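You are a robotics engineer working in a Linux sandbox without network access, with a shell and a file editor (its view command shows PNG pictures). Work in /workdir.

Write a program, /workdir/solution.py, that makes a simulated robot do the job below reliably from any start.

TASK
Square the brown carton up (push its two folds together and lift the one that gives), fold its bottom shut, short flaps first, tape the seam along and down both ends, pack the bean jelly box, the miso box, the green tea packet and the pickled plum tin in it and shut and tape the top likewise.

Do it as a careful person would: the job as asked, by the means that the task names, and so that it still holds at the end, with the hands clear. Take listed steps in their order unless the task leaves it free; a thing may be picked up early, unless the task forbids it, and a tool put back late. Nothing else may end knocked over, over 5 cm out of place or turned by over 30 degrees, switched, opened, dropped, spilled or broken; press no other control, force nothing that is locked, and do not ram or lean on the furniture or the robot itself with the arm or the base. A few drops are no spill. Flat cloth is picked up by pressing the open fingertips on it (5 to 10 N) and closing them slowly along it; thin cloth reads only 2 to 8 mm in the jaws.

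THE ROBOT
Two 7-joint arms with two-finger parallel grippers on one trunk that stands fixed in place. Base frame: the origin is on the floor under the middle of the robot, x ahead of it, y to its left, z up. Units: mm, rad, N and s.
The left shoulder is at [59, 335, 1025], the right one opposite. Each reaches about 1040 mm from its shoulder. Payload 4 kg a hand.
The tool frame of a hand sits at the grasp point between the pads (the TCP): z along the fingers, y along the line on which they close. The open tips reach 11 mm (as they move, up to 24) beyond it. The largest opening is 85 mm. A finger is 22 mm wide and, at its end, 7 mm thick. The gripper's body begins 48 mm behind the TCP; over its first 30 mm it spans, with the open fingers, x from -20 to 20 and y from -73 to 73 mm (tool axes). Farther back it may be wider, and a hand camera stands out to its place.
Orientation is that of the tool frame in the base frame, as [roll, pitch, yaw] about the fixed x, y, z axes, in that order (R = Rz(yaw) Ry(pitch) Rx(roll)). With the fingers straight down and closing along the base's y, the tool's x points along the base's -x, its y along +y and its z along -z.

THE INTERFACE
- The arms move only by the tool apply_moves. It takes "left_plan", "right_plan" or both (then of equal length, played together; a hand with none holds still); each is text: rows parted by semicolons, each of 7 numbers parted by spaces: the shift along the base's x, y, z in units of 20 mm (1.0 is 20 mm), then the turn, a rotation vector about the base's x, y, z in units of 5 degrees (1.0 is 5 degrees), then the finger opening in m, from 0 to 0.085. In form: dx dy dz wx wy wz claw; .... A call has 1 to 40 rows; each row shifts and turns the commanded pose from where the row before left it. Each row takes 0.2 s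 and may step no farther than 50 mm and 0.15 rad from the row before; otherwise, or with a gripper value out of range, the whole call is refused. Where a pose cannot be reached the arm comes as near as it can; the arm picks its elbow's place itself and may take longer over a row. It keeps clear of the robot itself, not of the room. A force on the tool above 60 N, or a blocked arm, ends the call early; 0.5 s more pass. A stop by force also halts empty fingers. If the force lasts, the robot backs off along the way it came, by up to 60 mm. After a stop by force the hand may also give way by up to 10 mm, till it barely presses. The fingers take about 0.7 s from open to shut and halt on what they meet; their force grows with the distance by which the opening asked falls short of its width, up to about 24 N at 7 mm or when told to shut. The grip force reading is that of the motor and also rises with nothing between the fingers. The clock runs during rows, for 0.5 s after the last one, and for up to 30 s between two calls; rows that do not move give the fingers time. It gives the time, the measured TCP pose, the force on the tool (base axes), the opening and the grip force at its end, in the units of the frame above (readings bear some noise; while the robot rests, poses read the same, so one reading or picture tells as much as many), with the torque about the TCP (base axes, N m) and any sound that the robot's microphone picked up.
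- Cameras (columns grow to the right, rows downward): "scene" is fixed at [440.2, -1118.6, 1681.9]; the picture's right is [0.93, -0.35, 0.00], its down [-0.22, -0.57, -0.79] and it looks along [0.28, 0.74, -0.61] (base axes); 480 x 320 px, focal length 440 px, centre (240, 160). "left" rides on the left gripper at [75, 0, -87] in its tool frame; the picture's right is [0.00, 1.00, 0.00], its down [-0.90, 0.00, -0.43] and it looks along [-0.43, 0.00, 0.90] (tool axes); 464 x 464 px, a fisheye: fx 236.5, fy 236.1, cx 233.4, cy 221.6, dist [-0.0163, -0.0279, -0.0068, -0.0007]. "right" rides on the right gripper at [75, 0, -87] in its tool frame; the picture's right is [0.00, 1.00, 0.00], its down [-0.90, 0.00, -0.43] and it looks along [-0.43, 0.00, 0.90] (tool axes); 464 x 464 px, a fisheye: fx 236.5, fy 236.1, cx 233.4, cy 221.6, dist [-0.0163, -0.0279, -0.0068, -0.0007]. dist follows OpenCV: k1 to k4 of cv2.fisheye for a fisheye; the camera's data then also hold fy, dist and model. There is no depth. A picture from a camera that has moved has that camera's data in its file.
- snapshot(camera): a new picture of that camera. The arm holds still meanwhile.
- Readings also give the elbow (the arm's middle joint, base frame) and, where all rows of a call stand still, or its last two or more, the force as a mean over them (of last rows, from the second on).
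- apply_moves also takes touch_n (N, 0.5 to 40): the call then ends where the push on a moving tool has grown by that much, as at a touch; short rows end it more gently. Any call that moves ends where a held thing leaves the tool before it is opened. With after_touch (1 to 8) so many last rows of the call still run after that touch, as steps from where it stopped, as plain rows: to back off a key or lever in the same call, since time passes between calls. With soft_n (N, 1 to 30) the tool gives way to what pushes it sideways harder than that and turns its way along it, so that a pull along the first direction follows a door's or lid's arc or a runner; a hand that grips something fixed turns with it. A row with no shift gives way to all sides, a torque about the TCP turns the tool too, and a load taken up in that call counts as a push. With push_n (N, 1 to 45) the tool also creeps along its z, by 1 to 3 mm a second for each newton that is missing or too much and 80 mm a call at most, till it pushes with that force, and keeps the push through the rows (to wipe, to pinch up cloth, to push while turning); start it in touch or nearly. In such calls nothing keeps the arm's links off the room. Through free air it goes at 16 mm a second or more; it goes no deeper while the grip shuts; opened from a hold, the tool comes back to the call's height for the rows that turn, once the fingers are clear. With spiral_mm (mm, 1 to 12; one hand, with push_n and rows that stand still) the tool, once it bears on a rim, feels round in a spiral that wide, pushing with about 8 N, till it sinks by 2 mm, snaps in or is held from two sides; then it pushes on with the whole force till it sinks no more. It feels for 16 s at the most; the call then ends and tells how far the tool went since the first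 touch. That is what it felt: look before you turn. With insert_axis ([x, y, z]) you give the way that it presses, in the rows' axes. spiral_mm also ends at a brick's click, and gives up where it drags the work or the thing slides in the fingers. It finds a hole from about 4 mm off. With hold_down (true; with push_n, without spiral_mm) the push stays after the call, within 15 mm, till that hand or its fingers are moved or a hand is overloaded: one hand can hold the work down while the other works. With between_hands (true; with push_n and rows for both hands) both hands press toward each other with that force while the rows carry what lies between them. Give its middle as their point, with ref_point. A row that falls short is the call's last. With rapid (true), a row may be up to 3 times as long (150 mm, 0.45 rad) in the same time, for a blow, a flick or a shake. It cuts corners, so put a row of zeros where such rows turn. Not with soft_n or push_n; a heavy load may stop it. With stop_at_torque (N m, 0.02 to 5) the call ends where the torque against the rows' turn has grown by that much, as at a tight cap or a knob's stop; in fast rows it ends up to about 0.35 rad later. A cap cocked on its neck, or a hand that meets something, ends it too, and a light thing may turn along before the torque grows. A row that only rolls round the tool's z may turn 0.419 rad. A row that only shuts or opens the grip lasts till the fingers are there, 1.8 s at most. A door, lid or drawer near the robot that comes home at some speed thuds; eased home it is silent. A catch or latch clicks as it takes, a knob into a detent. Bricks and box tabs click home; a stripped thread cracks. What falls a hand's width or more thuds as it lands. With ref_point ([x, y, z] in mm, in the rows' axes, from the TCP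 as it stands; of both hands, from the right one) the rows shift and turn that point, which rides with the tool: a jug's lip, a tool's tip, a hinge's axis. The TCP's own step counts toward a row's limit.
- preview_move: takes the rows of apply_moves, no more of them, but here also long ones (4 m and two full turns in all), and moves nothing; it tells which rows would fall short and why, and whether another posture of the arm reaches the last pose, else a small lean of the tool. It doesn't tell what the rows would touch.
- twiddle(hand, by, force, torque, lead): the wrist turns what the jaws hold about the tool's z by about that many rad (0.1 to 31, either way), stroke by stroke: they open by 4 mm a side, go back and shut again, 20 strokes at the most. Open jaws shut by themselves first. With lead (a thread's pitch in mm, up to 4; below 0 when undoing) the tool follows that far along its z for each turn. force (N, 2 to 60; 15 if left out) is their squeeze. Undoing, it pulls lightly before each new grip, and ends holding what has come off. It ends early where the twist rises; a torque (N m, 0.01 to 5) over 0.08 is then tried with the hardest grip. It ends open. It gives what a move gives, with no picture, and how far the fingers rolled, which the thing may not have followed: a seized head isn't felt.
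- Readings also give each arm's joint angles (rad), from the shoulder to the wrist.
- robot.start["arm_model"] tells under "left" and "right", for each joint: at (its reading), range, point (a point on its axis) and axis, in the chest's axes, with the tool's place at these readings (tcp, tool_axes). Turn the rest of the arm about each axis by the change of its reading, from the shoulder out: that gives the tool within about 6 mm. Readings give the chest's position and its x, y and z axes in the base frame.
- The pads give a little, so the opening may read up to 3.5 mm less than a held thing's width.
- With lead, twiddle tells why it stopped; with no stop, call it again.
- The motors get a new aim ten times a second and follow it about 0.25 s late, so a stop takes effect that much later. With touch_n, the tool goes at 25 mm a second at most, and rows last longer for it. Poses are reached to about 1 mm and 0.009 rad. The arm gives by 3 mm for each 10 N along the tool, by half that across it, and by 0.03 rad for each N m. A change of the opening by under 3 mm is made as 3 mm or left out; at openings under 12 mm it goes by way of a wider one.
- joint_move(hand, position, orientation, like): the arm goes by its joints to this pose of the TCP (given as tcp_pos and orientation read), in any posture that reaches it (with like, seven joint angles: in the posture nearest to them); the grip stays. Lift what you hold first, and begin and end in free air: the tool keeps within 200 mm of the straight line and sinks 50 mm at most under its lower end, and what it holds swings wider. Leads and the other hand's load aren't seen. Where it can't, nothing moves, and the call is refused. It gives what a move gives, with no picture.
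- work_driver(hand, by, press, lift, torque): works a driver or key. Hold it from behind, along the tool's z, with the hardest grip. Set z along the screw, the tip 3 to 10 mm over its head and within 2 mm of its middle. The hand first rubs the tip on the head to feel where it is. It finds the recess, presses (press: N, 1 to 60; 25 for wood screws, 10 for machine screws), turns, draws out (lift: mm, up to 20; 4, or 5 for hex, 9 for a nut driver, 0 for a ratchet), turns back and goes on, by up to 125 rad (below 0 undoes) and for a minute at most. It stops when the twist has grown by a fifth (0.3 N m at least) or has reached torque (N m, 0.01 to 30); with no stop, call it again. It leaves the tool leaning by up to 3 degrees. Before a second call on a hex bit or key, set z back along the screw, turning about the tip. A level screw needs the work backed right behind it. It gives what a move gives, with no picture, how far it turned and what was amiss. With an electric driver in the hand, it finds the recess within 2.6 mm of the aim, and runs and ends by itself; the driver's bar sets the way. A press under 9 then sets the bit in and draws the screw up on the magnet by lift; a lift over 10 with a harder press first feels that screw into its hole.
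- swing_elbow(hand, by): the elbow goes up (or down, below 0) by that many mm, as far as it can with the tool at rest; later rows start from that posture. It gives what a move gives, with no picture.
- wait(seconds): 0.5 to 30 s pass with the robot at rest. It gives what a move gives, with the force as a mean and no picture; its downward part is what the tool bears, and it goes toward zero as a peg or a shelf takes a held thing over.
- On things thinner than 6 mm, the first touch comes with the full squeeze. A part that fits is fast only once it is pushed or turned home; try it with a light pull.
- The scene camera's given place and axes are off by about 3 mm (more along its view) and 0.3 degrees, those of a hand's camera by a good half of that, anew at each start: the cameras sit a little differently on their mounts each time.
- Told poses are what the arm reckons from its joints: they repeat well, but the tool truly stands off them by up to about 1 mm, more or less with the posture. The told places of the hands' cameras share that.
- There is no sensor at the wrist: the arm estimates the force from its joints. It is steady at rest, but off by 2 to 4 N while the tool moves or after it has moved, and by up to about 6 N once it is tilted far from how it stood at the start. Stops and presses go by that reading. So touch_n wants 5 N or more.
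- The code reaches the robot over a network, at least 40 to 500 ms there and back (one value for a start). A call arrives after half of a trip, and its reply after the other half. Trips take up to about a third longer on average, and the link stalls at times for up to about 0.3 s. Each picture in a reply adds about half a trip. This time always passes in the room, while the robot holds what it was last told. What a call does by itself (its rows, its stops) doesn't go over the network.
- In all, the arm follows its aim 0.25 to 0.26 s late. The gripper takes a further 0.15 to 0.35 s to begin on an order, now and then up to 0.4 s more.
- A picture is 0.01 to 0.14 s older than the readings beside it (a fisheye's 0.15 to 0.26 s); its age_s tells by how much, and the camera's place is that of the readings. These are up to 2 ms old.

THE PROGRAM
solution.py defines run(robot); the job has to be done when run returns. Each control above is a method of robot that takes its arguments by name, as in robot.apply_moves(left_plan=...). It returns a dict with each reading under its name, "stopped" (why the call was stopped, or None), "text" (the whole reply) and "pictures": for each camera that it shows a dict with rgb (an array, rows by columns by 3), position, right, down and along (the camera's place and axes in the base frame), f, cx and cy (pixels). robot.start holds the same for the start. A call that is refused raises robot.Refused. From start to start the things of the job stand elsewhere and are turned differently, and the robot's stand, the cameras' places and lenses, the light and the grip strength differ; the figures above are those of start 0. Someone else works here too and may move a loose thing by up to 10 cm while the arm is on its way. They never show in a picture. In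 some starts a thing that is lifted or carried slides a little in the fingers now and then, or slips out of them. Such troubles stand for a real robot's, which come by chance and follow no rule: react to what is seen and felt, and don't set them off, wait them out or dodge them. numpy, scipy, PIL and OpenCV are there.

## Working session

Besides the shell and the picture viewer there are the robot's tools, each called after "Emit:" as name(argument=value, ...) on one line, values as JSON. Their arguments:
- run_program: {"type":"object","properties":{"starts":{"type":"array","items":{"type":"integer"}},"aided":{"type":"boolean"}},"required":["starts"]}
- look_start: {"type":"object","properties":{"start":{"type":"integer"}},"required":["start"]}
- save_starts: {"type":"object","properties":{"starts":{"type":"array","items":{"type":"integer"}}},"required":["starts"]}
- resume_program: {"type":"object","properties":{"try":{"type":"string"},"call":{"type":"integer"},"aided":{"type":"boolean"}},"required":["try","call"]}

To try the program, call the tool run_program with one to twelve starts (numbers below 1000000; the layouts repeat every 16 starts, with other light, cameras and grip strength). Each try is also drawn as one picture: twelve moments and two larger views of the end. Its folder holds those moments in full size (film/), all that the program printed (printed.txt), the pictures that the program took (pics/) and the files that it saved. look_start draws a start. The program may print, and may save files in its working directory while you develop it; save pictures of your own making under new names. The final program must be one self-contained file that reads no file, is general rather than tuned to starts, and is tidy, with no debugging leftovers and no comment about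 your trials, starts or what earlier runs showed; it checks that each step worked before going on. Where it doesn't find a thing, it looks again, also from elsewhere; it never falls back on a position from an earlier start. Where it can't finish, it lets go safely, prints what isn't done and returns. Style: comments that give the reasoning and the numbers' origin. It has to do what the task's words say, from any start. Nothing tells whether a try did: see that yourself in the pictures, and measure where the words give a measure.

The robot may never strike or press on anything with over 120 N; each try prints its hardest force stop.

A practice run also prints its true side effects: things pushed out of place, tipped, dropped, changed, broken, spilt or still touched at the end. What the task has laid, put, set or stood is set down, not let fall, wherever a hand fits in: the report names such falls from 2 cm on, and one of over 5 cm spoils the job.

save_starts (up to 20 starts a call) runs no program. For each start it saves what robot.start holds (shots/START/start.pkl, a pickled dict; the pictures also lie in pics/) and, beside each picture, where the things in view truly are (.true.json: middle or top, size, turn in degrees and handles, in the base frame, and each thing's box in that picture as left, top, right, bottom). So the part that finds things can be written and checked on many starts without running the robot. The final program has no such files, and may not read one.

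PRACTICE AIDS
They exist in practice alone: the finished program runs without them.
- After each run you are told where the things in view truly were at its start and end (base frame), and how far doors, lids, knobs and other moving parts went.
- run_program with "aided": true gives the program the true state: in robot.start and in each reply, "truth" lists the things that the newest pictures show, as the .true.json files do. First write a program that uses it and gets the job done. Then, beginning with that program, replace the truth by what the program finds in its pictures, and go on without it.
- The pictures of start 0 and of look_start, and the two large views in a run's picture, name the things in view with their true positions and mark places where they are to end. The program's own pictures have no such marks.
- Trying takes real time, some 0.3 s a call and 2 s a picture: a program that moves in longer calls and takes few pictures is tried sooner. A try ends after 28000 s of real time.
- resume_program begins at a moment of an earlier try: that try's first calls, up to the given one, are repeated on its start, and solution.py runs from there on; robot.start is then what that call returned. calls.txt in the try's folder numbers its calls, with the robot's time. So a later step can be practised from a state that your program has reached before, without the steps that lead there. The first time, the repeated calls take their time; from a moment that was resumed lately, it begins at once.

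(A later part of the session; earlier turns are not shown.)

```bash
cd /workdir; sed -n 260,450p src/70_plans.py
```

```text
HOLD = 15.0     # aimed this far below the top, a hand presses with about 20 N; the four flaps push back with 14


def plan_long_flap(plan, hand, carton, around, spanning=None, later=None):
    """A hand folds the long flap on its side and presses it down.

    For the first long flap the other hand is still spanning the short ones, and then withdraws.
    The left hand will then spread its fingers aslant over the seam to hold both flaps, near the
    end where the tape arrives last: so it turns their line level and 35 degrees or more off the seam.
    later is the other arm's balls by then, if it has no part in this plan.
    """
    wall, other = 1 + SIDE[hand], OTHER[hand]
    along, across, _ = carton.axes.T
    out = across * SIDE[hand]
    tilt, lean, roll = plan.some(8, 30), plan.some(-58, 58), plan.any(0, 90, 180, 270)
    tool, more = over_edge(out, tilt, lean, roll), plan.some(0, 35)
    shift = along * col(plan.some(-42, -10) if hand == "left" else plan.some(-25, 70))
    radius = plan.some(38, 56)
    plan.cost = {hand: (roll % 180 == 0) / 20 + more / 500 + (56 - radius) / 200}

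    def push(angle):
        if angle <= 50:
            return on_edge(carton, wall, angle, shift, tilt, tool)
        # From here on the fingers slide down the face, away from the seam; the other hand keeps the carton in place.
        late = (angle - 50) / 40
        point, into = carton.folded(wall, angle).on_flap(wall, FLAP + (radius - FLAP) * late, shift)
        return touch(point, turn(np.cross(Z, out), more * late) @ tool, 0, into).pressing(into * 3)

    holder = {other: spanning + Z * 3} if spanning else {}
    plan.busy = tuple(holder)
    plan.add("start", around(carton), **{hand: push(0).pressing(0 * Z) + Z * 35 + out * 20}, **holder)
    plan.add("near", around(carton), **{hand: push(0).pressing(0 * Z) + Z * 8})
    for angle in (0, 12, 25, 38, 50, 63, 76, 90):
        plan.result = carton.folded(wall, angle)
        plan.add("fold", around(plan.result), **{hand: push(angle)})
    plan.add("press", around(plan.result), **{hand: push(90).pressing(-Z * HOLD)})
    if spanning:
        plan.add("withdraw", around(plan.result), **{other: spanning.back(110)})
        plan.add("withdraw", around(plan.result), **{other: spanning.back(110) + heading(bearing(-out) + plan.some(-90, 90)) * 70})
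    shut = around(carton.folded([0, 2], 90))
    if hand == "right":
        plan.other[len(plan.stages)] = later
        plan.add("wait", shut, right=push(90))
        plan.add("leave", shut, right=push(90) + Z * 20)
        plan.add("leave", shut, right=push(90).back(110) + Z * 70)
        return
    finger, point = plan.any(-1, 1), plan.result.on_flap(wall, radius, shift)[0]
    least = np.degrees(np.arcsin((WIDE / 2 - radius + 18) / (62 + TIP_THICK)))
    level_tool = aim(bearing(out) + least + (66 - least) * plan.some(0, 1), plan.some(28, 70), 90 - 90 * finger)
    plan.cost["left"] = plan.cost["left"] + norm(rotvec(level_tool @ flip(push(90).tool))) / 10
    turning = between((point, push(90).tool), (point, level_tool), 1, 1)[1]
    for t in np.linspace(0, 1, 7):
        plan.add("turn", around(plan.result), left=touch(point, turning(t)[1], 0, -Z).pressing(-Z * 9))
    # The finger that is farther from the seam stays where it is, the other one goes over.
    plan.other[len(plan.stages)] = later
    for gap in (0, 15, 30, 45, 62):
        plan.add("spread", shut, left=touch(point, level_tool, gap, -Z, -finger))
    plan.add("hold", shut, left=touch(point, level_tool, 62, -Z, -finger).pressing(-Z * HOLD))


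def gun_grip(slant=60, spot=-48):
    """The tool's place and axes in the gun's frame, the fingers slant degrees off the handle.

    The pads resist only 0.28 N m about their closing line, so to carry the gun they hold the handle near the roll.
    """
    return vec(spot, HANDLE_Y, 0), frame(vec(cosd(slant), 0, -sind(slant)), -Y)


def at_gun(gun, grip, gap):
    return Pose(gun.centre + apply(gun.axes, grip[0]), gun.axes @ grip[1], gap)


def plan_gun(plan, gun, grip, solids, gap=50):
    """Down to the gun as it lies and up with it; or, backward, putting it down."""
    pose, rearward = at_gun(gun, grip, gap), plan.some(0, 60)
    plan.cost = {"right": rearward / 300}
    high = pose + Z * col(plan.some(120, 160)) - gun.axes[:, 0] * col(rearward)
    plan.add("start", solids, right=high)
    plan.add("near", solids, right=pose.back(30) + Z * 15)
    plan.add("on", solids, right=pose)
    plan.add("up", solids, right=pose + Z * 25)
    plan.add("up", solids, right=high)


def plan_gun_slide(plan, gun, goal, solids):
    """The right hand, held flat for reach, takes the gun by its handle's end and slides it to goal."""
    grip = gun_grip(plan.some(28, 60), plan.some(-135, -100))
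    before, after = (np.vstack([solids, thing.solids()]) for thing in (gun, goal))
    plan.add("start", before, right=at_gun(gun, grip, 50).back(50) + Z * 75)
    plan.add("near", before, right=at_gun(gun, grip, 50).back(30) + Z * 15)
    plan.add("on", before, right=at_gun(gun, grip, 50))
    plan.add("slide", solids, right=at_gun(goal, grip, 50))
    plan.add("leave", after, right=at_gun(goal, grip, 50).back(30) + Z * 15)
    plan.add("leave", after, right=at_gun(goal, grip, 50).back(50) + Z * 75)
    plan.result = goal


TAB = 48.0      # how far the tape runs down each end


def plan_tape(plan, carton, grip, holding, solids):
    """The roller goes up the far end, along the seam and down the near end, where the blade cuts.

    The handle leans toward the way of travel. On the near end the blade meets the card when that
    lean is 42 degrees: so the gun comes down at well over that, and is then tipped to cut.
    The left hand, holding, keeps both flaps down till 80 mm of tape do so; then it makes way
    and presses beside the seam, which keeps the carton from sliding.
    """
    plan.busy, plan.through = ("left",), ("right",)
    far, end = carton.axes[:, 0], LONG / 2 + CARD
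    top = carton.centre + Z * (HIGH / 2 + CARD)
    first, middle, last = plan.some(-25, 8), plan.some(0, 40), plan.some(54, 59)
    plan.cost = {"right": np.abs(first + 8) / 200}

    point, into = carton.on_flap(2, plan.some(14, 24), far * col(plan.some(-45, 45)))
    brace = touch(point, turn(Z, plan.some(-40, 8)) @ holding.tool, 0, into)

    def add(stage, point, normal, lean, press=0.0, off=0.0, **left):
        nose = -Z * col(cosd(lean)) + far * col(sind(lean))
        side = far * col(cosd(lean)) + Z * col(sind(lean))
        axes = np.stack([nose, side, np.cross(nose, side)], -1)
        out = Z * cosd(normal) + far * sind(normal)
        place = top + point + out * (ROLLER_RADIUS + off) + axes @ (grip[0] - ROLLER)
        plan.add(stage, solids, right=Pose(place, axes @ grip[1], 0, -out * press), **left)

    add("start", far * end - Z * TAB, 90, first, off=26, left=holding.pressing(-Z * HOLD))
    add("stick", far * end - Z * TAB, 90, first, 12)
    add("on", far * end - Z * 8, 90, first, 12)
    # Round an edge the push eases off: else the roller hangs on it, and the gun is prised out of line.
    for normal, press, t in ((75, 8, 0), (45, 2, 0.08), (15, 5, 0.16)):
        add("on", far * end, normal, first + (middle - first) * t, press)
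    for way, t in ((8, 0.25), (25, 0.45), (45, 0.65), (65, 0.85), (85, 1)):
        add("on", far * (end - way), 0, first + (middle - first) * t, 8)
    plan.add("make way", solids, left=holding + Z * 16)
    plan.add("make way", solids, left=brace + Z * 16)
    plan.add("brace", solids, left=brace.pressing(-Z * HOLD))
    for t in np.linspace(0, 1, 7):
        add("along", far * (end - 85 - 110 * t), 0, middle + (last - middle) * t, 8)
    add("along", -far * end, 0, last, 7)
    for normal, press in ((-25, 3), (-60, 0), (-85, 3)):
        add("off", -far * end, normal, last, press)
    add("off", -far * end - Z * 14, -90, last, 10)
    add("off", -far * end - Z * TAB, -90, last, 10)
    add("cut", -far * end - Z * TAB, -90, 40, 10)
    add("cut again", -far * end - Z * TAB, -90, 33, 12)
    add("leave", -far * end - Z * TAB, -90, 40, off=12)
    add("leave", -far * end + Z * 20, -90, 32, off=55)
    plan.add("let go", solids, left=brace + Z * 25)
    plan.add("let go", solids, left=brace.back(70) + Z * 70)


# Two stacks, one in each half of the carton: the hand fits in only along the carton's middle line.
# At 71 and 76 mm they let the short flaps (93 mm above the floor) dip far enough to take a crease.
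PACKING = (("bean jelly box", 1), ("miso box", -1), ("green tea packet", -1), ("pickled plum tin", 1))


def plan_pack(plan, hand, name, thing, carton, foot, solids_at_tray, solids):
    """A hand takes a thing by its long sides and stands it in the carton with the middle of its foot at foot."""
    size = np.array(GOODS[name], float)
    along, across, _ = carton.axes.T
    gap = size[1] + 18
    lean = plan.some(0, 32) * plan.any(0, 1, 1)
    # In the thing's frame: the hand leans along its length, the camera on the upper side.
    tool = aim(180, lean)
    tips = vec(plan.some(-10, 10) * ("tin" not in name), 0, size[2] / 2 - min(22, size[2] - 11))
    local = Pose(tips - tool[..., 2] * tip_reach(size[1]), tool, gap)
    yaw = bearing(thing.axes[:, 0]) + (plan.some(-180, 180) if "tin" in name else plan.any(0, 180))
    take = local.carried(turn(Z, yaw), 0 * Z, thing.centre)
    final = bearing(along) + plan.any(0, 180) + plan.some(-6, 6)
    centre = foot + Z * size[2] / 2
    put = local.carried(turn(Z, final), 0 * Z, centre)
    plan.cost = {hand: lean / 200 + np.abs(tips[:, 0]) / 100 + np.abs(wrap(final - bearing(along), 180)) / 60}

    over = carton.centre[2] + HIGH / 2 + FLAP + size[2] / 2 + 22
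    start, end = level(thing.centre, over), level(centre, over)
    swing = wrap(final - yaw) + 360 * plan.any(0, 0, 0, -1, 1)
    swing = np.where(np.abs(swing) > 250, wrap(swing), swing)
    tilt = turn(np.cross(Z, heading(plan.some(0, 360))), plan.some(0, 16))  # aloft it may tilt, for reach
    plan.add("start", solids_at_tray, **{hand: take + Z * 110})
    plan.add("near", solids_at_tray, **{hand: take})
    plan.add("lift", solids_at_tray, **{hand: take + Z * 45})
    for t in np.linspace(0, 1, 5):
        aloft = local.carried(tilt @ turn(Z, yaw + swing * t), 0 * Z, start + (end - start) * t)
        plan.add("carry", solids, **{hand: aloft.opened(size[1])})
    plan.add("in", solids, **{hand: put.opened(size[1]) + Z * (over - centre[2] - 55)})
    plan.add("in", solids, **{hand: put.opened(size[1]) + Z * 12})
    plan.add("down", solids, **{hand: put.opened(size[1] + 9)})
    plan.add("leave", solids, **{hand: put.opened(size[1] + 9) + Z * (over - centre[2] - 55)})
    plan.add("leave", solids, **{hand: aloft.opened(size[1] + 9)})
    plan.result = goods(name, centre, bearing(along))
```

```bash
cd /workdir; cat src/80_job.py
```

```text
# ---------------------------------------------------------------------------------------
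# The job
# ---------------------------------------------------------------------------------------

DWELL = 8


class Job:
    def __init__(self, robot):
        self.bot = Bot(robot)
        self.room = self.carton = self.gun = self.gun_home = self.tray = self.spot = self.seam = None
        self.goods, self.packed = {}, {}

    def contents(self, carton=None):
        """What is packed; it is kept in the carton's own frame."""
        carton = carton or self.carton
        return [thing.turned(carton.axes, carton.centre + carton.axes @ thing.centre) for thing in self.packed.values()]

    def around(self, carton=None, without=()):
        """Everything that can be bumped into. Things that are to stay untouched count 4 mm larger."""
        things = {"gun": self.gun, "tray": self.tray, **self.goods}
        return np.vstack([self.room.table, self.room.rest, (carton or self.carton).solids()]
                         + [thing.solids() for thing in self.contents(carton)]
                         + [thing.solids(4) for name, thing in things.items() if name not in without])

    def prepare(self, what, plans, moved, without=()):
        """Plans a step and goes to its start; there it looks again, as things may have been moved meanwhile."""
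        for _ in range(4):
            plan = best_plan(self.bot, what, plans())
            self.bot.begin(plan, self.around(without=without))
            if not moved():
                return plan
        raise Trouble("things kept moving before I could %s" % what)

    def stand_back(self, hand, without=()):
        """Takes a hand out of the other one's way, to where it sees the carton."""
        solids = self.around(without=without)
        look = (plan_look, self.bot, hand, self.carton.centre, solids, self.bot.told[hand].gap)
        self.bot.begin(best_plan(self.bot, "stand back", [look]), solids)

    def choose_spot(self):
        """Where the standing carton is worked on, and which way its seam runs.

        It has to stand on the table, clear of tray and gun, within both arms' reach; and the right
        wrist's straight way of 510 mm while taping has to stay in the ring that the wrist can reach.
        """
        room, arms = self.room, self.bot.arms
        depth, left, seam = (a.ravel() for a in np.meshgrid(np.arange(100, 260, 10), np.arange(-1300, -200, 10), np.arange(-60, 21, 3)))
        centre = room.corner + room.deep * col(depth) + room.leftward * col(left)
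        far, across = heading(seam), heading(seam + 90)
        outline = centre[:, None] + np.stack([far * a * LONG / 2 + across * b * WIDE / 2
                                              for a in (-1, 0, 1) for b in (-1, 0, 1)], 1)
        wrist = [centre + far * a - across * 268 + Z * z - arms["right"].shoulder
                 for a, z in ((170, 480), (-200, 480), (-390, 290))]
        handle = centre[:, None] - far[:, None] * col([280, 330, 380]) + Z * 250
        span = {h: norm(level(centre - arms[h].shoulder)) for h in HANDS}
        scores = np.array([(room.depth(outline).min(1) + 35) / 20, (distance(outline, self.tray.solids()).min(1) - 15) / 35,
                           (distance(outline + Z * 30, self.gun.solids()).min(1) - 30) / 50, (distance(handle, room.rest).min(1) - 20) / 30,
                           (REACH[1] - norm(wrist[0])) / 40, (np.minimum(norm(wrist[1]), norm(wrist[2])) - REACH[0]) / 42])
        merit = np.minimum(scores.min(0), 1) - np.maximum(span["left"], span["right"] - 80) / 300 - np.abs(seam + 30) / 300
        self.spot, self.seam = centre[merit.argmax()], float(seam[merit.argmax()])

    def handier(self):
        """Where a push on its far edge can take the flat carton so that its folds are nearer to the arms and have room."""
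        carton, room = self.carton, self.room
        length, yaw, slip = (a.ravel() for a in np.meshgrid(np.arange(40, 170, 10), np.arange(-36, 37, 3), np.arange(-15, 16, 5)))
        start = bearing(carton.axes[:, 2])
        way = -heading(start + yaw / 2 + slip) * col(length)

        def at(t, along, far):
            return carton.centre + way * t + heading(start + yaw * t + 90) * along + heading(start + yaw * t) * far

        half = (LONG + WIDE) / 2
        sides = lambda t: np.stack([at(t, a, f) for a in (-half, half) for f in np.linspace(-1, 1, 9) * (HIGH / 2 + FLAP)], 1)
        gaps = [distance(sides(t), np.vstack([self.tray.solids(), self.gun.solids()])).min(1) for t in (0.3, 0.6, 1)]
        folds = {h: at(1, half * SIDE[h], 0) for h in HANDS}
        # An arm that leans by 30 degrees reaches 860 mm over the table; a turn takes 3 mm of way for each degree.
        scores = ([(930 - norm(level(folds[h] - self.bot.arms[h].shoulder))) / 70 for h in HANDS]
                  + [(room.depth(folds[h]) - 45) / 20 for h in HANDS]
                  + [gaps[0] / 10, gaps[1] / 15, gaps[2] / 50, np.where(3 * np.abs(yaw) > length, -9, 9)])
        best = (np.minimum(1, np.min(scores, 0)) - length / 800 - np.abs(yaw) / 300 - np.abs(slip) / 150).argmax()
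        return carton.turned(turn(Z, yaw[best]), carton.centre + way[best])

    def bring_within_reach(self):
        """Where both hands can't get at the flat carton's folds, it is slid toward the table's edge."""
        bot = self.bot
        for _ in range(3):
            try:
                return best_plan(bot, "square the carton", self.squarings(self.carton), 0.4)
            except Trouble:
                hand = self.nearest(self.carton.centre)[0]
            self.stand_back(OTHER[hand])
            plan = self.prepare("slide the carton", lambda: [(plan_slide, hand, self.carton, self.handier(), self.around)], self.see_carton)
            bot.play(plan, "down")
            bot.play(plan, "push", step=6, angle=0.03)
            bot.play(plan, "leave")
            self.carton = self.handier()
            self.see_carton()

    def squarings(self, carton):
        # Leaning over at 135 degrees, the left wall must pass above the tray and what is on it.
        fold = carton.wall(0)[0] + carton.axes[:, 0] * LONG / 2
        free = distance(fold + carton.axes[:, 2] * col(np.linspace(-127, 127, 9)), self.tray.solids()).min()
        return ((plan_squaring, carton, slide, self.around) for slide in np.clip(np.array([75, 120, 45]) - free, 0, 110))

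    def check_squeeze(self, leftward, least):
        """Whether something between the hands holds them apart, by least mm more than they were told."""
        bot = self.bot
        return sum(SIDE[h] * (bot.place(h) - bot.told[h].place) @ leftward for h in HANDS) > least

    def check_there(self, hands, slack):
        """Whether nothing keeps these hands more than slack mm from where they were told to be."""
        return all(norm(self.bot.place(h) - self.bot.told[h].place) < slack for h in hands)

    def check_heard(self, sound, plan, *stages, **options):
        """Whether playing these stages makes a sound."""
        before = self.bot.heard.count(sound)
        self.bot.play(plan, *stages, **options)
        return self.bot.heard.count(sound) > before

    def square(self):
        bot = self.bot
        for higher in (0, 1.5, -1.5):
            plan = self.prepare("square the carton", lambda: self.squarings(self.carton), self.see_carton)
            bot.play(plan, "down")
            bot.play(plan, "low", step=4)
            # Heights count to a millimetre here, so the arms' own small misses are made up for.
            shift = {h: Z * (bot.told[h].place[2] - bot.place(h)[2]) for h in HANDS}
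            shift["right"] = shift["right"] + Z * higher
            bot.play(plan, "squeeze", shift=shift, step=3)
            bot.play(plan, "crack", shift=shift, step=3)
            if self.check_squeeze(self.carton.axes[:, 0], 6):
                break
            bot.go({h: way[::-1] for h, way in plan.poses("start", "down", "low", "squeeze", "crack").items()}, step=8)
        else:
            raise Trouble("the carton's fold did not give")
        bot.play(plan, "raise", step=7, angle=0.06)
        bot.play(plan, "let go", step=25)
        bot.play(plan, "beyond", step=8)
        bot.call("wait", seconds=15)    # card creeps: the creases take their set only after some seconds
        bot.play(plan, "back", step=8)
        bot.play(plan, "leave")
        self.carton = plan.result
        self.see_carton()
        if abs(self.carton.skew - 90) > 14:
            raise Trouble("the carton did not stay square")

    def quarter_turn(self, index, end=None):
        """Turns the carton about one of its axes (by index), so that its end (+1 or -1), if given, comes up."""
        def plans():
            carton = self.carton
            axis = carton.axes[:, index] * np.sign(carton.axes[:, index] @ heading(self.room.yaw / 2 + 90))
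            senses = [s for s in (1, -1) if end is None or (turn(axis, 90 * s) @ carton.axes[:, 2])[2] * end > 0]
            drivers = self.nearest(carton.centre)
            wanted = wrap(self.seam + 90 * index - bearing(axis), 180)
            for yaw, spot in ((np.clip(wanted, -25, 25), self.spot), (0, carton.centre)):
                for driver, sense in itertools.product(drivers, senses):
                    yield (plan_quarter_turn, carton, axis, sense, driver, yaw, spot, self.around)

        plan = self.prepare("turn the carton", plans, self.see_carton)
        self.bot.play(plan, "near")
        self.bot.play(plan, "take", step=5)
        self.bot.play(plan, "turn", step=12, angle=0.07)
        self.bot.play(plan, "set", step=5)
        self.bot.play(plan, "leave")
        self.carton = plan.result
        self.see_carton()

    def nearest(self, point):
        """The hands, the one with the shorter way to a point first."""
        return sorted(HANDS, key=lambda h: norm(self.bot.arms[h].shoulder - point))

    def put_in_place(self):
        """Draws the standing carton to the spot, its seam the right way, and sets it square."""
        def plans(both):
            carton = self.carton
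            for yaw in sorted((self.seam, self.seam + 180), key=lambda a: abs(wrap(a - bearing(carton.axes[:, 0])))):
                goal = carton.turned(turn(Z, yaw - bearing(carton.axes[:, 0])), level(self.spot, carton.centre[2]))
                for wall in sorted(range(4), key=lambda i: norm(carton.wall(i)[0] - bot.arms[hand].shoulder) + 100 * (i % 2)):
                    walls = {hand: wall, OTHER[hand]: (wall + 2) % 4} if both else {hand: wall}
                    yield plan_drag, walls, carton, goal.but(skew=90) if both else goal, self.around

        bot = self.bot
        for _ in range(4):
            self.carton = self.carton.facing(self.seam)
            off, askew = norm(level(self.carton.centre - self.spot)), abs(bearing(self.carton.axes[:, 0]) - self.seam)
            if off < 12 and askew < 3 and abs(self.carton.skew - 90) < 2:
                return
            both = off < 40 and askew < 12 and abs(self.carton.skew - 90) >= 2
            hand = self.nearest(self.spot)[1 if both else 0]
            if not both:
                self.stand_back(OTHER[hand])
            plan = self.prepare("move the carton", lambda: plans(both), self.see_carton)
            bot.play(plan, "near", step=12)
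            bot.grip(**dict.fromkeys(plan.ways, 0))
            bot.play(plan, "drag", "set", gap=0, step=12, angle=0.07)
            bot.grip(**dict.fromkeys(plan.ways, 26))
            bot.play(plan, "leave")
            self.carton = plan.result
            self.see_carton()
        raise Trouble("the carton would not go to its place")

    def deepest(self, wall):
        """How far a short flap can be folded in before its tip meets what is packed."""
        inward = self.carton.axes[:, 0] * (2 - wall)
        tops = [corners(thing.solids())[..., 2].max() for thing in self.contents() if (thing.centre - self.carton.centre) @ inward > 0]
        room = self.carton.flap(wall)[0][2] - max(tops, default=0) - 3
        return 90 + np.degrees(np.arcsin(min(room / FLAP, 0.45)))

    def shut(self):
        """Folds the upper flaps, short ones first, and leaves the left hand holding them."""
        bot = self.bot
        holder, helper = self.nearest(self.carton.centre)
        self.stand_back(helper)
        walls = sorted((1, 3), key=self.deepest)
        for wall in walls:
            plan = self.prepare("fold a short flap", lambda: [(plan_crease, holder, self.carton, wall, self.deepest(wall) - less, self.around)
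                                                             for less in (0, 8)], self.see_carton)
            bot.play(plan, "near")
            bot.play(plan, "fold", step=6, angle=0.06)
            if not self.check_there([holder], 9):
                raise Trouble("a short flap jammed")
            bot.call("wait", seconds=DWELL)
            bot.play(plan, "leave", step=12)
            self.carton = plan.result
        plan = self.prepare("hold the short flaps down", lambda: [(plan_span, holder, self.carton, wall, self.around) for wall in walls],
                            self.see_carton)
        bot.play(plan, "near")
        bot.play(plan, "catch", "span", step=5, angle=0.05)
        self.carton = plan.result
        first = self.prepare("fold a long flap", lambda: [(plan_long_flap, helper, self.carton, self.around, bot.told[holder])],
                             self.see_carton)
        bot.play(first, "near", only=helper, step=10)
        bot.play(first, "fold", "press", only=helper, step=6, angle=0.06)
        bot.play(first, "withdraw", only=holder)
        if helper == "left":
            bot.play(first, "turn", only=helper, step=6)
        self.carton = first.result
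        later = bot.arms["left"].balls(first.joints["left"][-1], 62) if helper == "left" else bot.balls("right")
        second = self.prepare("fold a long flap", lambda: [(plan_long_flap, holder, self.carton, self.around, None, later)], self.see_carton)
        bot.play(second, "near", step=10)
        bot.play(second, "fold", "press", "turn", step=6, angle=0.06)
        folds = {helper: first, holder: second}
        bot.play(folds["left"], "spread", "hold", only="left", step=5)
        bot.play(folds["right"], "leave", only="right")
        self.holding = folds["left"].poses("spread")["left"][-1]
        self.carton = self.carton.folded([0, 1, 2, 3], 90)

    def slide_gun(self, goal):
        bot = self.bot
        plan = self.prepare("slide the tape gun", lambda: [(plan_gun_slide, self.gun, goal, self.around(without=["gun"]))], self.see_gun)
        bot.play(plan, "near")
        bot.play(plan, "on", step=8)
        bot.grip(right=0)
        bot.play(plan, "slide", gap=0, step=8, angle=0.04)
        bot.grip(right=50)
        bot.play(plan, "leave")
        self.gun = goal

    def take_gun(self):
        bot, grip = self.bot, gun_grip()
        pose = at_gun(self.gun, grip, 0).back(WRIST)
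        way = bot.arms["right"].shoulder - pose.place
        if norm(way) > REACH[1] - 20:
            self.gun_home = self.gun_home or self.gun
            self.slide_gun(self.gun.turned(np.eye(3), self.gun.centre + unit(level(way)) * (norm(way) - REACH[1] + 35)))
        plan = self.prepare("take the tape gun", lambda: [(plan_gun, self.gun, grip, self.around())], self.see_gun)
        bot.play(plan, "near")
        bot.play(plan, "on", step=8)
        bot.grip(right=0)
        self.hold_gun(grip)
        bot.carrying.add("right")
        bot.play(plan, "up", gap=0, step=10)
        self.see_grip()

    def hold_gun(self, grip):
        """Notes how the right hand holds the gun (the tool's place and axes in the gun's frame), or that it doesn't."""
        self.grip = grip
        self.bot.arms["right"].load = (np.zeros((0, 5)) if grip is None
                                       else np.hstack([(GUN_BALLS[:, :3] - grip[0]) @ grip[1], GUN_BALLS[:, 3:]]))

    def tape(self):
        bot, solids = self.bot, self.around(without=["gun"])
        plan = self.prepare("tape the seam", lambda: [(plan_tape, self.carton, self.grip, self.holding, solids)],
                            self.see_grip, ["gun"])
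        bot.play(plan, "stick", "on", step=6, angle=0.05)
        bot.play(plan, "make way", step=12)
        bot.play(plan, "brace", step=6)
        bot.play(plan, "along", "off", step=7, angle=0.05)
        if not any(self.check_heard("snap", plan, stage, step=4, angle=0.03) for stage in ("cut", "cut again")):
            raise Trouble("the blade did not cut the tape")
        bot.play(plan, "leave", step=10)
        bot.play(plan, "let go")

    def put_gun_back(self):
        bot = self.bot
        self.see_grip()
        self.stand_back("left", ["gun"])
        grip, solids = self.grip, self.around(without=["gun"])
        self.hold_gun(None)
        plan = best_plan(bot, "put the tape gun back", [(plan_gun, self.gun, grip, solids, 0)])
        self.hold_gun(grip)
        bot.begin(plan, solids)
        lying = plan.poses("on")["right"][0]
        bot.go({"right": [lying + Z * 15]})
        bot.go({"right": [lying + Z * -2]}, step=3)
        bot.carrying.clear()
        self.hold_gun(None)
        bot.grip(right=50)
        bot.go({"right": [p.opened(50) for p in plan.poses("start", "near")["right"][::-1]]})

    def slide_gun_home(self):
        if self.gun_home:
            self.slide_gun(self.gun_home)

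    def pack(self, name, half):
        bot = self.bot
        hands = self.nearest(self.goods[name].centre)

        def plans():
            carton = self.carton
            below = [t.centre[2] + GOODS[n][2] / 2 for n, t in self.packed.items() if t.centre[0] * half > 0]
            foot = carton.centre + carton.axes[:, 0] * half * 46 + Z * max(below, default=SUNK - HIGH / 2)
            yield (plan_pack, hands[0], name, self.goods[name], carton, foot, self.around(without=["tray"]), self.around(without=[name]))

        hand = hands[0]
        self.stand_back(OTHER[hand])
        plan = self.prepare("pack the " + name, plans, lambda: self.see_goods(name) | self.see_carton())
        bot.play(plan, "near", step=12)
        bot.grip(**{hand: 0})
        bot.carrying.add(hand)
        bot.play(plan, "lift", "carry", gap=0, step=18)
        bot.play(plan, "in", gap=0, step=10)
        bot.play(plan, "down", gap=0, step=3)
        bot.carrying.clear()
        bot.grip(**{hand: GOODS[name][1] + 9})
        bot.play(plan, "leave", step=15)
        del self.goods[name]
        self.packed[name] = plan.result.turned(self.carton.axes.T, (plan.result.centre - self.carton.centre) @ self.carton.axes)

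    def steps(self):
        seal = lambda end: [("shut the " + end, self.shut), ("take the tape gun", self.take_gun),
                            ("tape the " + end, self.tape), ("put the tape gun back", self.put_gun_back)]
        return ([("find the things", self.survey), ("choose where to work", self.choose_spot),
                 ("bring the carton within reach", self.bring_within_reach), ("square the carton", self.square),
                 ("stand the carton bottom up", lambda: self.quarter_turn(0, -1)), ("put it in place", self.put_in_place)]
                + seal("bottom")
                + [("turn the carton on its end", lambda: self.quarter_turn(1)),
                   ("turn the carton upright", lambda: self.quarter_turn(1, -1)), ("put it in place", self.put_in_place)]
                + [("pack the " + name, lambda name=name, half=half: self.pack(name, half)) for name, half in PACKING]
                + [("put it in place", self.put_in_place)] + seal("top") + [("slide the tape gun home", self.slide_gun_home)])
```

```bash
cd /workdir; cat dev/overlay.py dev/build.py dev/mock.py dev/load.py dev/sub.py; cat tmp/x_crease.py
```

```text
# ================= DEV OVERLAY =================
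import pickle, time, json, base64, traceback
np.set_printoptions(precision=1, suppress=True, linewidth=220)
_log=open('log.txt','w') if not globals().get('MOCK') else None
def log(*a):
    s=' '.join(str(x) for x in a)
    if _log: _log.write(s+'\n'); _log.flush()
    else: LOG.append(s)
A=lambda *a:np.array(a,float)
_call=Bot.call
def call(self,control,**kw):
    q0=np.round(self.joints(kw['hand']),2).tolist() if 'hand' in kw else 0
    try: _call(self,control,**kw)
    except Exception as e: self.n+=1; log('   REFUSED',control,str(e)[:60],kw.get('hand'),q0,np.round(kw.get('like',0),2).tolist()); raise
    self.n=getattr(self,'n',0)+1
    for t_ in self.last.get('truth',[]) if control=='snapshot' else []: self.T[t_['name']]=t_
    known=('clock','left_','right_','chest','left joints','right joints','stops so far')
    ex=' | '.join(l.split('; the commanded')[0] for l in self.last['text'].split('\n') if l and not l.startswith(known))
    if control=='joint_move':
        e=np.abs(self.joints(kw['hand'])-kw['like']).max()
        if e>.35 or self.last['stopped']: log('   jm',kw['hand'],'off by %.2f'%e,q0,np.round(kw['like'],2).tolist(),np.round(self.joints(kw['hand']),2).tolist(),ex[:150])
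    elif control=='apply_moves': self.ex=getattr(self,'ex','')+ex
Bot.call=call
_go=Bot.go
def go(self,ways,*a,**kw):
    self.ex=''
    try: return _go(self,ways,*a,**kw)
    finally:
        if VERBOSE and (getattr(self,'tag','') not in('','near','leave') or self.ex or max(norm(self.place(h)-ways[h][-1].place) for h in ways)>3): log('  %3d %5.0f %-9s'%(self.n,self.last['clock'],getattr(self,'tag','')[:9]),' '.join('%s e%s F%s g%.0f%s'%(h[0].upper(),np.round(self.place(h)-ways[h][-1].place).astype(int),np.round(self.force(h)).astype(int),self.gap(h),self.qd.get(h,'')) for h in ways),self.ex[:130])
        self.tag=''; self.qd={}
Bot.go=go; Bot.qd={}
_play=Bot.play
def play(self,plan,*st,**kw):
    st=[s_ for s_ in st if s_ in plan.stages]
    if len(st)>1 and set(st[:-1])&set(FILM):
        for s_ in st: r=play(self,plan,s_,**kw)
        return r
    self.tag='+'.join(st); r=_play(self,plan,*st,**kw)
    k=max(i for i,s in enumerate(plan.stages) if s in st)
    for h in [kw['only']] if kw.get('only') else plan.ways:
        d=np.abs(self.joints(h)-plan.joints[h][k]).max()
        if d>.25: log('      joints of',h,'off plan by %.2f'%d,np.round(self.joints(h),2).tolist(),np.round(plan.joints[h][k],2).tolist())
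    if set(st)&set(FILM): self.job.film(st)
    return r
Bot.play=play
def explain(p,bot):
    out=[]; name=lambda k:next(s for s in p.stages[k:] if s)+str(k)
    if not p.best:
        for h,way in p.ways.items():
            arm=bot.arms[h]; sc=np.minimum(1,np.min([arm.stretch(q.place+q.press,q.tool) for q in way],0)); t=[h,'reach',int((sc>.05).sum())]
            for k in range(len(way)):
                al=np.flatnonzero(sc>.05)
                if not len(al): break
                c,r,w=p.placed(arm,h,k,al); v=(distance(c,p.solids[k])-r)/w; sc[al]=np.minimum(sc[al],v.min(1)); n=int((sc>.05).sum())
                if n<.6*len(al):
                    i=v.min(1).argmax(); j=v[i].argmin(); t+=[name(k),n,'b%s s%d'%(arm.hand(way[k].gap)[j,:3].astype(int),np.argmin([distance(c[i,j][None],x[None])[0] for x in p.solids[k]]))]
            out.append(' '.join(map(str,t)))
        return ' ; '.join(out)
    B={}
    for h,way in p.ways.items():
        arm=bot.arms[h]; i=p.best[h]; B[h]=[]
        for k,q in enumerate(way):
            c,sz=arm.body(p.joints[h][k][None],q.gap); c=c[0]; B[h].append((c,sz)); v=(distance(c,p.solids[k])-sz[:,0])/sz[:,1]; j=v.argmin()
            bn=lambda j:'link%d'%j if j<len(LINKS) else str(arm.hand(q.gap)[j-len(LINKS),:3].astype(int))
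            out+=[(v[j],'%s %s %s s%d'%(h[0],name(k),bn(j),np.argmin([distance(c[j][None],x[None])[0] for x in p.solids[k]]))),(arm.stretch((q.place+q.press)[i],q.tool[i]),h[0]+' reach '+name(k)),(arm.ease(p.joints[h][k][None],h in p.through)[0],h[0]+' ease '+name(k)+str(np.round(p.joints[h][k],1)))]
            still=([bot.balls(OTHER[h])]+[b for f,b in p.other.items() if f<=k])[-1]
            if len(p.ways)==1 and still is not None:
                v=(distance_to_balls(c,still)-8-sz[:,0])/sz[:,1]; out.append((v.min(),'%s still %s %s'%(h[0],name(k),bn(v.argmin()))))
    if len(B)==2:
        for k,((c,s_),(d,t)) in enumerate(zip(B['left'],B['right'])):
            v=(cdist(c,d)-s_[:,:1]-t[:,0]-8)/np.maximum(s_[:,1:],t[:,1]); i,j=np.unravel_index(v.argmin(),v.shape); out.append((v.min(),'apart %s %s-%s'%(name(k),'link%d'%i if i<8 else bot.arms['left'].hand(p.ways['left'][k].gap)[i-8,:3].astype(int),'link%d'%j if j<8 else bot.arms['right'].hand(p.ways['right'][k].gap)[j-8,:3].astype(int))))
    seen=set(); r=[]
    for v,t in sorted(out):
        key=t[:5] if t.split()[1] in('reach','ease','still') or t.startswith('apart') else t[0]
        if key not in seen and len(r)<3 and v<1: seen.add(key); r.append('%.2f %s'%(v,t))
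    return ' ; '.join(r)
_choose=Plan.choose
def choose(self,bot):
    _choose(self,bot); t='%.2f'%self.score if self.best else 'reach'
    if self.parent or self.count>1000: bot.tried[-1]+='>'+t; bot.plans[-1]=max(self,bot.plans[-1],key=lambda p:p.merit)
    else: bot.tried.append(t); bot.plans.append(self)
    return self
Plan.choose=choose
_best=best_plan
def best_plan(bot,what,plans,*a):
    bot.tried=[]; bot.plans=[]; t=time.time()
    try: p=_best(bot,what,plans,*a)
    except Trouble:
        log(' PLAN FAIL',what,bot.tried)
        for q in bot.plans[:6]: log('      why:',explain(q,bot))
        raise
    d=lambda h:(lambda z:'%s az%d ln%d'%(h[0],bearing(-z),np.degrees(np.arccos(-z[2]))))(p.ways[h][len(p.stages)//2].tool[p.best[h]][:,2])
    if what!='stand back' or p.score<.7: log(' plan',what,'=%.2f'%p.score,' '.join(bot.tried),'%.0fs'%(time.time()-t),[d(h) for h in p.ways])
    if p.score<.7: log('      why:',explain(p,bot))
    bot.plan=p; return p
def snap(self,cam):
    b=self.bot; b.call('snapshot',camera=cam); b.cur={t['name']:t for t in b.last.get('truth',[])}
    self.shots.append(dict(n=b.n,cam=cam,step=self.stepname,pic={k:v for k,v in b.last['pictures'][cam].items() if k!='rgb'},jpg=cv2.imencode('.png',b.last['pictures'][cam]['rgb'])[1],truth=b.cur,
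        q={h:b.joints(h) for h in HANDS},gap={h:b.gap(h) for h in HANDS},carton=self.carton and dict(self.carton.__dict__),grip=getattr(self,'grip',None)))
    pickle.dump(self.shots[-1],open('shot%03d.pkl'%b.n,'wb')); return b.cur
def flaps_text(T):
    return ' '.join('%s=%g'%(''.join(w[:2] for w in n.split()[2:]),t['now']) for n,t in T.items() if 'now' in t and (n.endswith('left wall') or 'flap' in n and abs(t['now'])>.9))
def film(self,st):
    T=snap(self,'scene'); c=truth_carton(T); o=''
    if c is not None:
        c=renamed(c,self.carton); d=(c.centre-self.carton.centre)@self.carton.axes; o='off %s %s'%(np.round(d).astype(int),np.round(np.degrees(rotvec(self.carton.axes.T@c.axes))).astype(int))
    log('      ##',flaps_text(T),o)
    if c is not None and self.stepname[:4] in('shut','tape') and norm(d)>28: raise Trouble('DEV: carton went astray')
Job.film=film
def truth_carton(T,old=None):
    from scipy.optimize import least_squares
    P={n[13:]:t for n,t in T.items() if n.startswith('brown carton ') and 'pivot' in t}; names=('front','left','back','right')
    if len(P)<3 or not any('wall' in n for n in P) or not any('flap' in n for n in P): return None
    w=next(n for n in P if 'wall' in n); skew=P[w]['now']; skew=180-skew if w=='back wall' else skew
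    flaps=np.array([[P.get('%s %s flap'%(n,m),{}).get('now',np.nan) for n in names] for m in('bottom','top')],float)
    def res(x):
        c=Carton(x[:3],Rotation.from_rotvec(x[3:]).as_matrix(),skew); r=[]
        for n,t in P.items():
            i=names.index(n.split()[0]); mid,out,_,_=c.wall(i)
            if 'wall' in n: r+=[mid+out*CARD/2-t['centre'],(-c.axes[:,2]-t['axis'])*100]
            else:
                e=int('top' in n); r+=[c.flap(i,e)[0]+out*CARD/2-t['pivot'],(np.cross(out,c.axes[:,2])*(2*e-1)-t['axis'])*100]
        return np.concatenate(r)
    up=-unit(A(*P[w]['axis'])); o=np.cross(up,[.3,.5,.81])
    f=min((least_squares(res,np.r_[P[w]['centre'],rotvec(frame(up,turn(up,a)@o))],max_nfev=15) for a in(0,120,240)),key=lambda f:f.cost)
    if np.abs(f.fun).max()>4: log('   truth fit residual',np.abs(f.fun).max())
    return Carton(f.x[:3],Rotation.from_rotvec(f.x[3:]).as_matrix(),skew,flaps)
def renamed(c,old):
    """the same carton in the naming nearest to old"""
    best=None
    for sa,su in itertools.product((1,-1),repeat=2):
        al,up=c.axes[:,0]*sa,c.axes[:,2]*su; ax=np.column_stack([al,np.cross(up,al),up]); f=c.flaps[::su]
        f=f[:,[0 if sa*su>0 else 2,1 if sa>0 else 3,2 if sa*su>0 else 0,3 if sa>0 else 1]]
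        o=Carton(c.centre,ax,c.skew if su>0 else 180-c.skew,f); s=np.trace(ax.T@old.axes)
        if best is None or s>best[0]: best=s,o
    o=best[1]; o.flaps=np.where(np.isnan(o.flaps),old.flaps,o.flaps); return o
def change(a,b): return norm(a.centre-b.centre),np.degrees(norm(rotvec(a.axes@b.axes.T)))
def true_thing(name,t):
    c=A(*t['centre'])
    if 'gun' in name: return Thing(GUN_BLOCKS,c,turn(Z,t['yaw'])@turn(Y,t['tilt']))
    if 'tray' in name: return Thing(block(TRAY),c,turn(Z,t['yaw']))
    return goods(name,c,t['yaw'])
def t_carton(self):
    T={}
    for cam in('left','right','scene'):
        T.update(snap(self,cam)); c=truth_carton(T,self.carton)
        if c is not None and cam!='left': break
    if c is None: log('   carton not seen'); return False
    if self.carton is None: self.carton=c; c.flaps=np.nan_to_num(c.flaps); return True
    c=renamed(c,self.carton); d=change(c,self.carton)
    if d[0]>2.5 or d[1]>1 or abs(c.skew-self.carton.skew)>1 or self.stepname[:4]=='shut': log('   carton off by',c.centre-self.carton.centre,'%.1f deg'%d[1],flaps_text(T))
    self.carton=c; return d[0]>3 or d[1]>1.5
def t_gun(self):
    t=snap(self,'right').get('red tape gun')
    if not t: return False
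    g=true_thing('gun',t); d=change(g,self.gun); self.gun=g; return d[0]>3 or d[1]>2
def t_goods(self,name):
    T={**snap(self,'left'),**snap(self,'right')}
    if name not in T: return False
    g=true_thing(name,T[name]); d=change(g,self.goods[name]); self.goods[name]=g; return d[0]>3 or d[1]>3
def t_grip(self):
    b=self.bot; t=snap(self,'right')['red tape gun']; g=self.grip
    # the gun can only pivot about the closing line and slide: solve from its centre and tilt
    c=(A(*t['centre'])-b.place('right'))@b.tool('right'); c0=-g[0]@g[1]
    log('   grip: gun centre in tool',c,'expected',c0,'yaw/tilt',t['yaw'],t['tilt'],'gap',b.gap('right'))
    a=np.degrees(np.arctan2(c[0],c[2])-np.arctan2(c0[0],c0[2]))
    if abs(a)>3: self.hold_gun((g[0],g[1]@turn(Y,-a))); log('   pivoted by %.1f'%a); return True
    return False
def t_survey(self):
    b=self.bot; st=b.robot.start; r=self.room=find_room([View(p,None) for p in st['pictures'].values()]); log('room',r.corner,r.yaw)
    solids=np.vstack([r.table+np.r_[0,0,70,np.zeros(12)],r.rest])
    for h,left in(('left',-330),('right',-950)):
        tg=r.corner+r.deep*170+r.leftward*left; home=bearing(b.arms[h].shoulder-tg)
        b.begin(best_plan(b,'look',((plan_look,b,h,tg,solids,85,(300,420),(home-50,home+50),(0,n)) for n in(20,45,65))),solids); snap(self,h)
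    snap(self,'scene'); T=b.T
    self.gun=true_thing('gun',T['red tape gun']); self.tray=true_thing('tray',T['green tray']); self.goods={n:true_thing(n,T[n]) for n in GOODS}
    self.carton=truth_carton(T,None); self.carton.flaps=np.nan_to_num(self.carton.flaps)
    json.dump(dict(T=T,room=[r.corner.tolist(),r.yaw]),open('layout.json','w'))
if TRUTH: Job.see_carton,Job.see_gun,Job.see_goods,Job.see_grip,Job.survey=t_carton,t_gun,t_goods,t_grip,t_survey
def state(job):
    def plain(o):
        if isinstance(o,(Carton,Thing,Room,Pose)): return ('@',type(o).__name__,plain(o.__dict__))
        if isinstance(o,dict): return {k:plain(v) for k,v in o.items()}
        return o
    return plain({**{k:v for k,v in job.__dict__.items() if k not in('bot','shots')},'_told':job.bot.told,'_carry':job.bot.carrying,'_n':job.bot.n})
def restore(job,s):
    def back(o):
        if isinstance(o,tuple) and len(o)==3 and isinstance(o[0],str) and o[0]=='@':
            x=object.__new__(globals()[o[1]]); x.__dict__.update(back(o[2])); return x
        if isinstance(o,dict): return {k:back(v) for k,v in o.items()}
        return o
    s=back(s); b=job.bot; b.told,b.carrying,b.n=s.pop('_told'),s.pop('_carry'),s.pop('_n'); job.__dict__.update(s); job.hold_gun(s.get('grip'))
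def run(robot):
    first=0
    if RESUME:
        first,s,start=pickle.loads(base64.b64decode(RESUME)); robot.start.update(start)
    job=Job(robot); b=job.bot; b.n=0; b.job=job; job.shots=[]; b.T={t['name']:t for t in robot.start.get('truth',[])}
    if RESUME: restore(job,s)
    keep={k:robot.start[k] for k in('arm_model','chest position','chest axes')}
    for k,(name,step) in list(enumerate(job.steps()))[first:LAST+1]:
        if not globals().get('MOCK'): pickle.dump((k,state(job),keep),open('state%02d.pkl'%k,'wb'))
        log('== %d %s  call %d  t=%.0f'%(k,name,b.n,b.last['clock'])); job.stepname=name
        try: step()
        except Exception as e:
            log('FAILED',k,name,repr(e)[:200],'' if isinstance(e,Trouble) else traceback.format_exc()[-700:]); return job
        if k==1: log('   spot',job.spot,job.seam)
    if not globals().get('MOCK'): pickle.dump((k+1,state(job),keep),open('state%02d.pkl'%(k+1),'wb'))
    log('== END call %d t=%.0f'%(b.n,b.last['clock']),b.heard); return job

_route=find_route
def find_route(arm,start,goal,*a):
    r=_route(arm,start,goal,*a)
    if r is None: log('   no route',np.round(start,2).tolist(),np.round(goal,2).tolist())
    return r
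import sys,glob,base64,argparse,pickle,py_compile
def source(): return ''.join(open(f).read() for f in sorted(glob.glob('/workdir/src/*.py')))
def dev(last=99,truth=True,resume='',film=(),verbose=True,mock=False,extra=''):
    return source()+'\nLAST=%d; TRUTH=%r; RESUME=%r; FILM=%r; VERBOSE=%r; MOCK=%r; LOG=[]\n'%(last,truth,resume,tuple(film),verbose,mock)+open('/workdir/dev/overlay.py').read()+extra
if __name__=='__main__':
    a=argparse.ArgumentParser(); a.add_argument('--final',action='store_true'); a.add_argument('--last',type=int,default=99); a.add_argument('--see',action='store_true'); a.add_argument('--resume',nargs=2); a.add_argument('--film',default=''); a.add_argument('--extra'); a=a.parse_args()
    r=''
    if a.resume:
        rr=a.resume[0].split('_'); d=glob.glob('/workdir/runs/%03d_*%s'%(int(rr[0]),'start'+rr[1] if rr[1:] else ''))[0]; raw=open(d+'/state%02d.pkl'%int(a.resume[1]),'rb').read(); r=base64.b64encode(raw).decode(); print(d.split('/')[-1],'call',pickle.loads(raw)[1]['_n'])
    open('/workdir/solution.py','w').write(source() if a.final else dev(a.last,not a.see,r,a.film.split(','),extra=open(a.extra).read() if a.extra else ''))
    py_compile.compile('/workdir/solution.py',doraise=True)
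import sys,json,pickle,glob,re,time,os; sys.path.insert(0,'/workdir/dev'); os.environ['OMP_NUM_THREADS']=os.environ['OPENBLAS_NUM_THREADS']='1'
import numpy as np, build
from scipy.spatial.transform import Rotation as Rot
def make(i,last=99,noise=0,seed=0):
    G={}; exec(compile(build.dev(last,verbose=False,mock=True),'sol','exec'),G); st=pickle.load(open(f'/workdir/shots/{i}/start.pkl','rb')); rng=np.random.default_rng(seed)
    class R:
        class Refused(Exception): pass
        def __init__(s):
            s.start=st; s.arm={h:G['Arm'](st,h) for h in G['HANDS']}; s.q={h:np.array(st[h+'_joint angles']) for h in s.arm}; s.g={h:85 for h in s.arm}; s.t=0
            s.cmd={h:(np.array(st[h+'_tcp_pos']),Rot.from_euler('xyz',st[h+'_orientation']).as_matrix()) for h in s.arm}
        def out(s):
            o=dict(text='',stopped=None,clock=s.t)
            for h in s.arm: o.update({h+'_tcp_pos':s.cmd[h][0],h+'_orientation':Rot.from_matrix(s.cmd[h][1]).as_euler('xyz'),h+'_finger_gap':s.g[h],h+'_force':[0,0,0],h+'_joint angles':s.q[h],h+'_finger_force':0})
            return o
        def apply_moves(s,**k):
            for h in s.arm:
                if h+'_plan' in k:
                    rows=np.array([[float(x) for x in r.split()] for r in k[h+'_plan'].split(';')])
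                    for r in rows:
                        s.cmd[h]=(s.cmd[h][0]+r[:3]*20,Rot.from_rotvec(np.radians(r[3:6]*5)).as_matrix()@s.cmd[h][1]); s.g[h]=r[6]*1000
                        s.q[h]=s.arm[h].track(s.q[h][None],*s.cmd[h],2)[0][0]
            s.t+=len(rows)*.2+.8; return s.out()
        def wait(s,seconds): s.t+=seconds; return s.out()
        def joint_move(s,hand,position,orientation,like):
            s.q[hand]=np.array(like); s.cmd[hand]=(np.array(position),Rot.from_euler('xyz',orientation).as_matrix()); s.t+=3.3; return s.out()
    J=G['Job']; L=json.load(open(f'/workdir/dev/layouts/{i}.json')); T=L['T']
    def survey(s):
        s.room=G['Room'](np.array(L['room'][0]),L['room'][1]); tt=G['true_thing']
        s.gun=tt('gun',T['red tape gun']); s.tray=tt('tray',T['green tray']); s.goods={n:tt(n,T[n]) for n in G['GOODS']}
        s.carton=G['truth_carton'](T,None); s.carton.flaps=np.nan_to_num(s.carton.flaps)
    J.survey=survey
    if os.environ.get('STAND'):
        def stand(s): s.carton=G['Carton'](s.spot,G['turn'](G['Z'],s.seam),90).resting()
        J.bring_within_reach=stand; J.square=lambda s:None; qt=J.quarter_turn; J.quarter_turn=lambda s,i,e=None:qt(s,i,e) if i else None
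    for n in dir(J):
        if n.startswith('see_'): setattr(J,n,lambda s,*a,**k:False)
        if n.startswith('check_'): setattr(J,n,lambda s,*a,**k:True)
    return G,R()
def one(a):
    i,last=a; G,r=make(i,last); t=time.time(); G['run'](r); open(f'/workdir/tmp/mock{i}.txt','w').write('\n'.join(G['LOG'])+'\n'); L=G['LOG']
    sc=[];k=None
    for l in L:
        if l.startswith('=='): k=l.split()[1]
        if l.startswith(' plan'):
            v=float(re.search(r'=(\d\.\d\d)',l).group(1))
            if v<.65: sc.append('%s:%s=%.2f'%(k,l.split()[1],v))
    f=max([n for n,l in enumerate(L) if 'PLAN FAIL' in l],default=None); sc+=['SLID']*sum('plan slide' in l for l in L)
    return '%2d %s %s | %s (%.0fs)'%(i,next((l.strip() for l in L if 'spot' in l),''),' '.join(sc),L[-1][:700],time.time()-t)+(''.join('\n     '+l[:250] for l in L[f:-1]) if f and 'no way' in L[-1] or "get at" in L[-1] else '')
if __name__=='__main__':
    from multiprocessing import Pool
    ids=[int(x) for x in sys.argv[1].split(',')] if sys.argv[1]!='all' else range(16); last=int(sys.argv[2]) if len(sys.argv)>2 else 99
    for s in Pool(2).imap(one,[(i,last) for i in ids]): print(s,flush=True)
import sys,glob,pickle,os; sys.path.insert(0,'/workdir/dev'); os.environ['OMP_NUM_THREADS']=os.environ['OPENBLAS_NUM_THREADS']='1'
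import numpy as np, build, mock, cv2
from scipy.spatial.transform import Rotation as Rot
def rundir(r):
    rr=r.split('_'); return glob.glob('/workdir/runs/%03d_*%s'%(int(rr[0]),'start'+rr[1] if rr[1:] else ''))[0]
def job_at(run,k,shot=None):
    """G, job at state k of a run, on a mock robot whose joints are those of a shot"""
    d=rundir(run); i=int(d.split('start')[-1])%16; G,r=mock.make(i); _,s,keep=pickle.load(open(d+'/state%02d.pkl'%k,'rb')); r.start.update(keep)
    job=G['Job'](r); b=job.bot; b.job=job; job.shots=[]; b.T={}; G['restore'](job,s); job.stepname='x'
    for h in G['HANDS']:
        r.arm[h]=b.arms[h]; t=b.told[h]; r.cmd[h]=(t.place,t.tool); r.g[h]=t.gap
        if shot: r.q[h]=pickle.load(open(d+'/shot%03d.pkl'%shot,'rb'))['q'][h]
    b.last={**b.last,**r.out()}; return G,job
def sub(f,a,b,n=1):
    f=f if '/' in f else __import__('glob').glob('/workdir/src/%s*'%f)[0]
    s=open(f).read(); assert s.count(a)>=1,(f,a[:80]); open(f,'w').write(s.replace(a,b) if n==0 else s.replace(a,b,n))
def span(f,a,z,b):
    """replace from the start of a up to (not including) z"""
    f=f if '/' in f else __import__('glob').glob('/workdir/src/%s*'%f)[0]
    s=open(f).read(); i=s.index(a); j=s.index(z,i+1) if z else len(s); open(f,'w').write(s[:i]+b+s[j:])

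def shut(self):
    bot=self.bot; holder, helper = self.nearest(self.carton.centre); self.stand_back(helper)
    global PRESS
    for wall,PRESS in zip((1,3),PRESSES):
        plan = self.prepare("fold a short flap", lambda: [(plan_crease, holder, self.carton, wall, self.deepest(wall), self.around)], self.see_carton)
        bot.play(plan, "near"); out=self.carton.wall(wall)[1]; F0=bot.force(holder); t=bot.tool(holder)
        log('tool z.out %.2f  y.out %.2f x.out %.2f'%(t[:,2]@out,t[:,1]@out,t[:,0]@out))
        for a,p in zip((*np.arange(0,114,12.5),117),plan.poses('fold')[holder]):
            VERB=globals().update(VERBOSE=False); bot.go({holder:[p]},step=6,angle=.06); globals().update(VERBOSE=True)
            c=renamed(truth_carton(snap(self,'scene')),self.carton); F=bot.force(holder)-F0; e=bot.place(holder)-p.place
            log('  a%3d flap %.1f skew %.1f moved in %.1f side %.1f  F out %.1f up %.1f  e out %.1f up %.1f'%(a,c.flaps[1,wall],c.skew,-(c.centre-self.carton.centre)@out,(c.centre-self.carton.centre)@np.cross(Z,out),F@out,F[2],e@out,e[2]))
        bot.call("wait",seconds=8); bot.play(plan, "leave", step=12); self.carton = plan.result; self.see_carton()
Job.shut=shut
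PRESSES=((5,7,3),(10,11,5))
```

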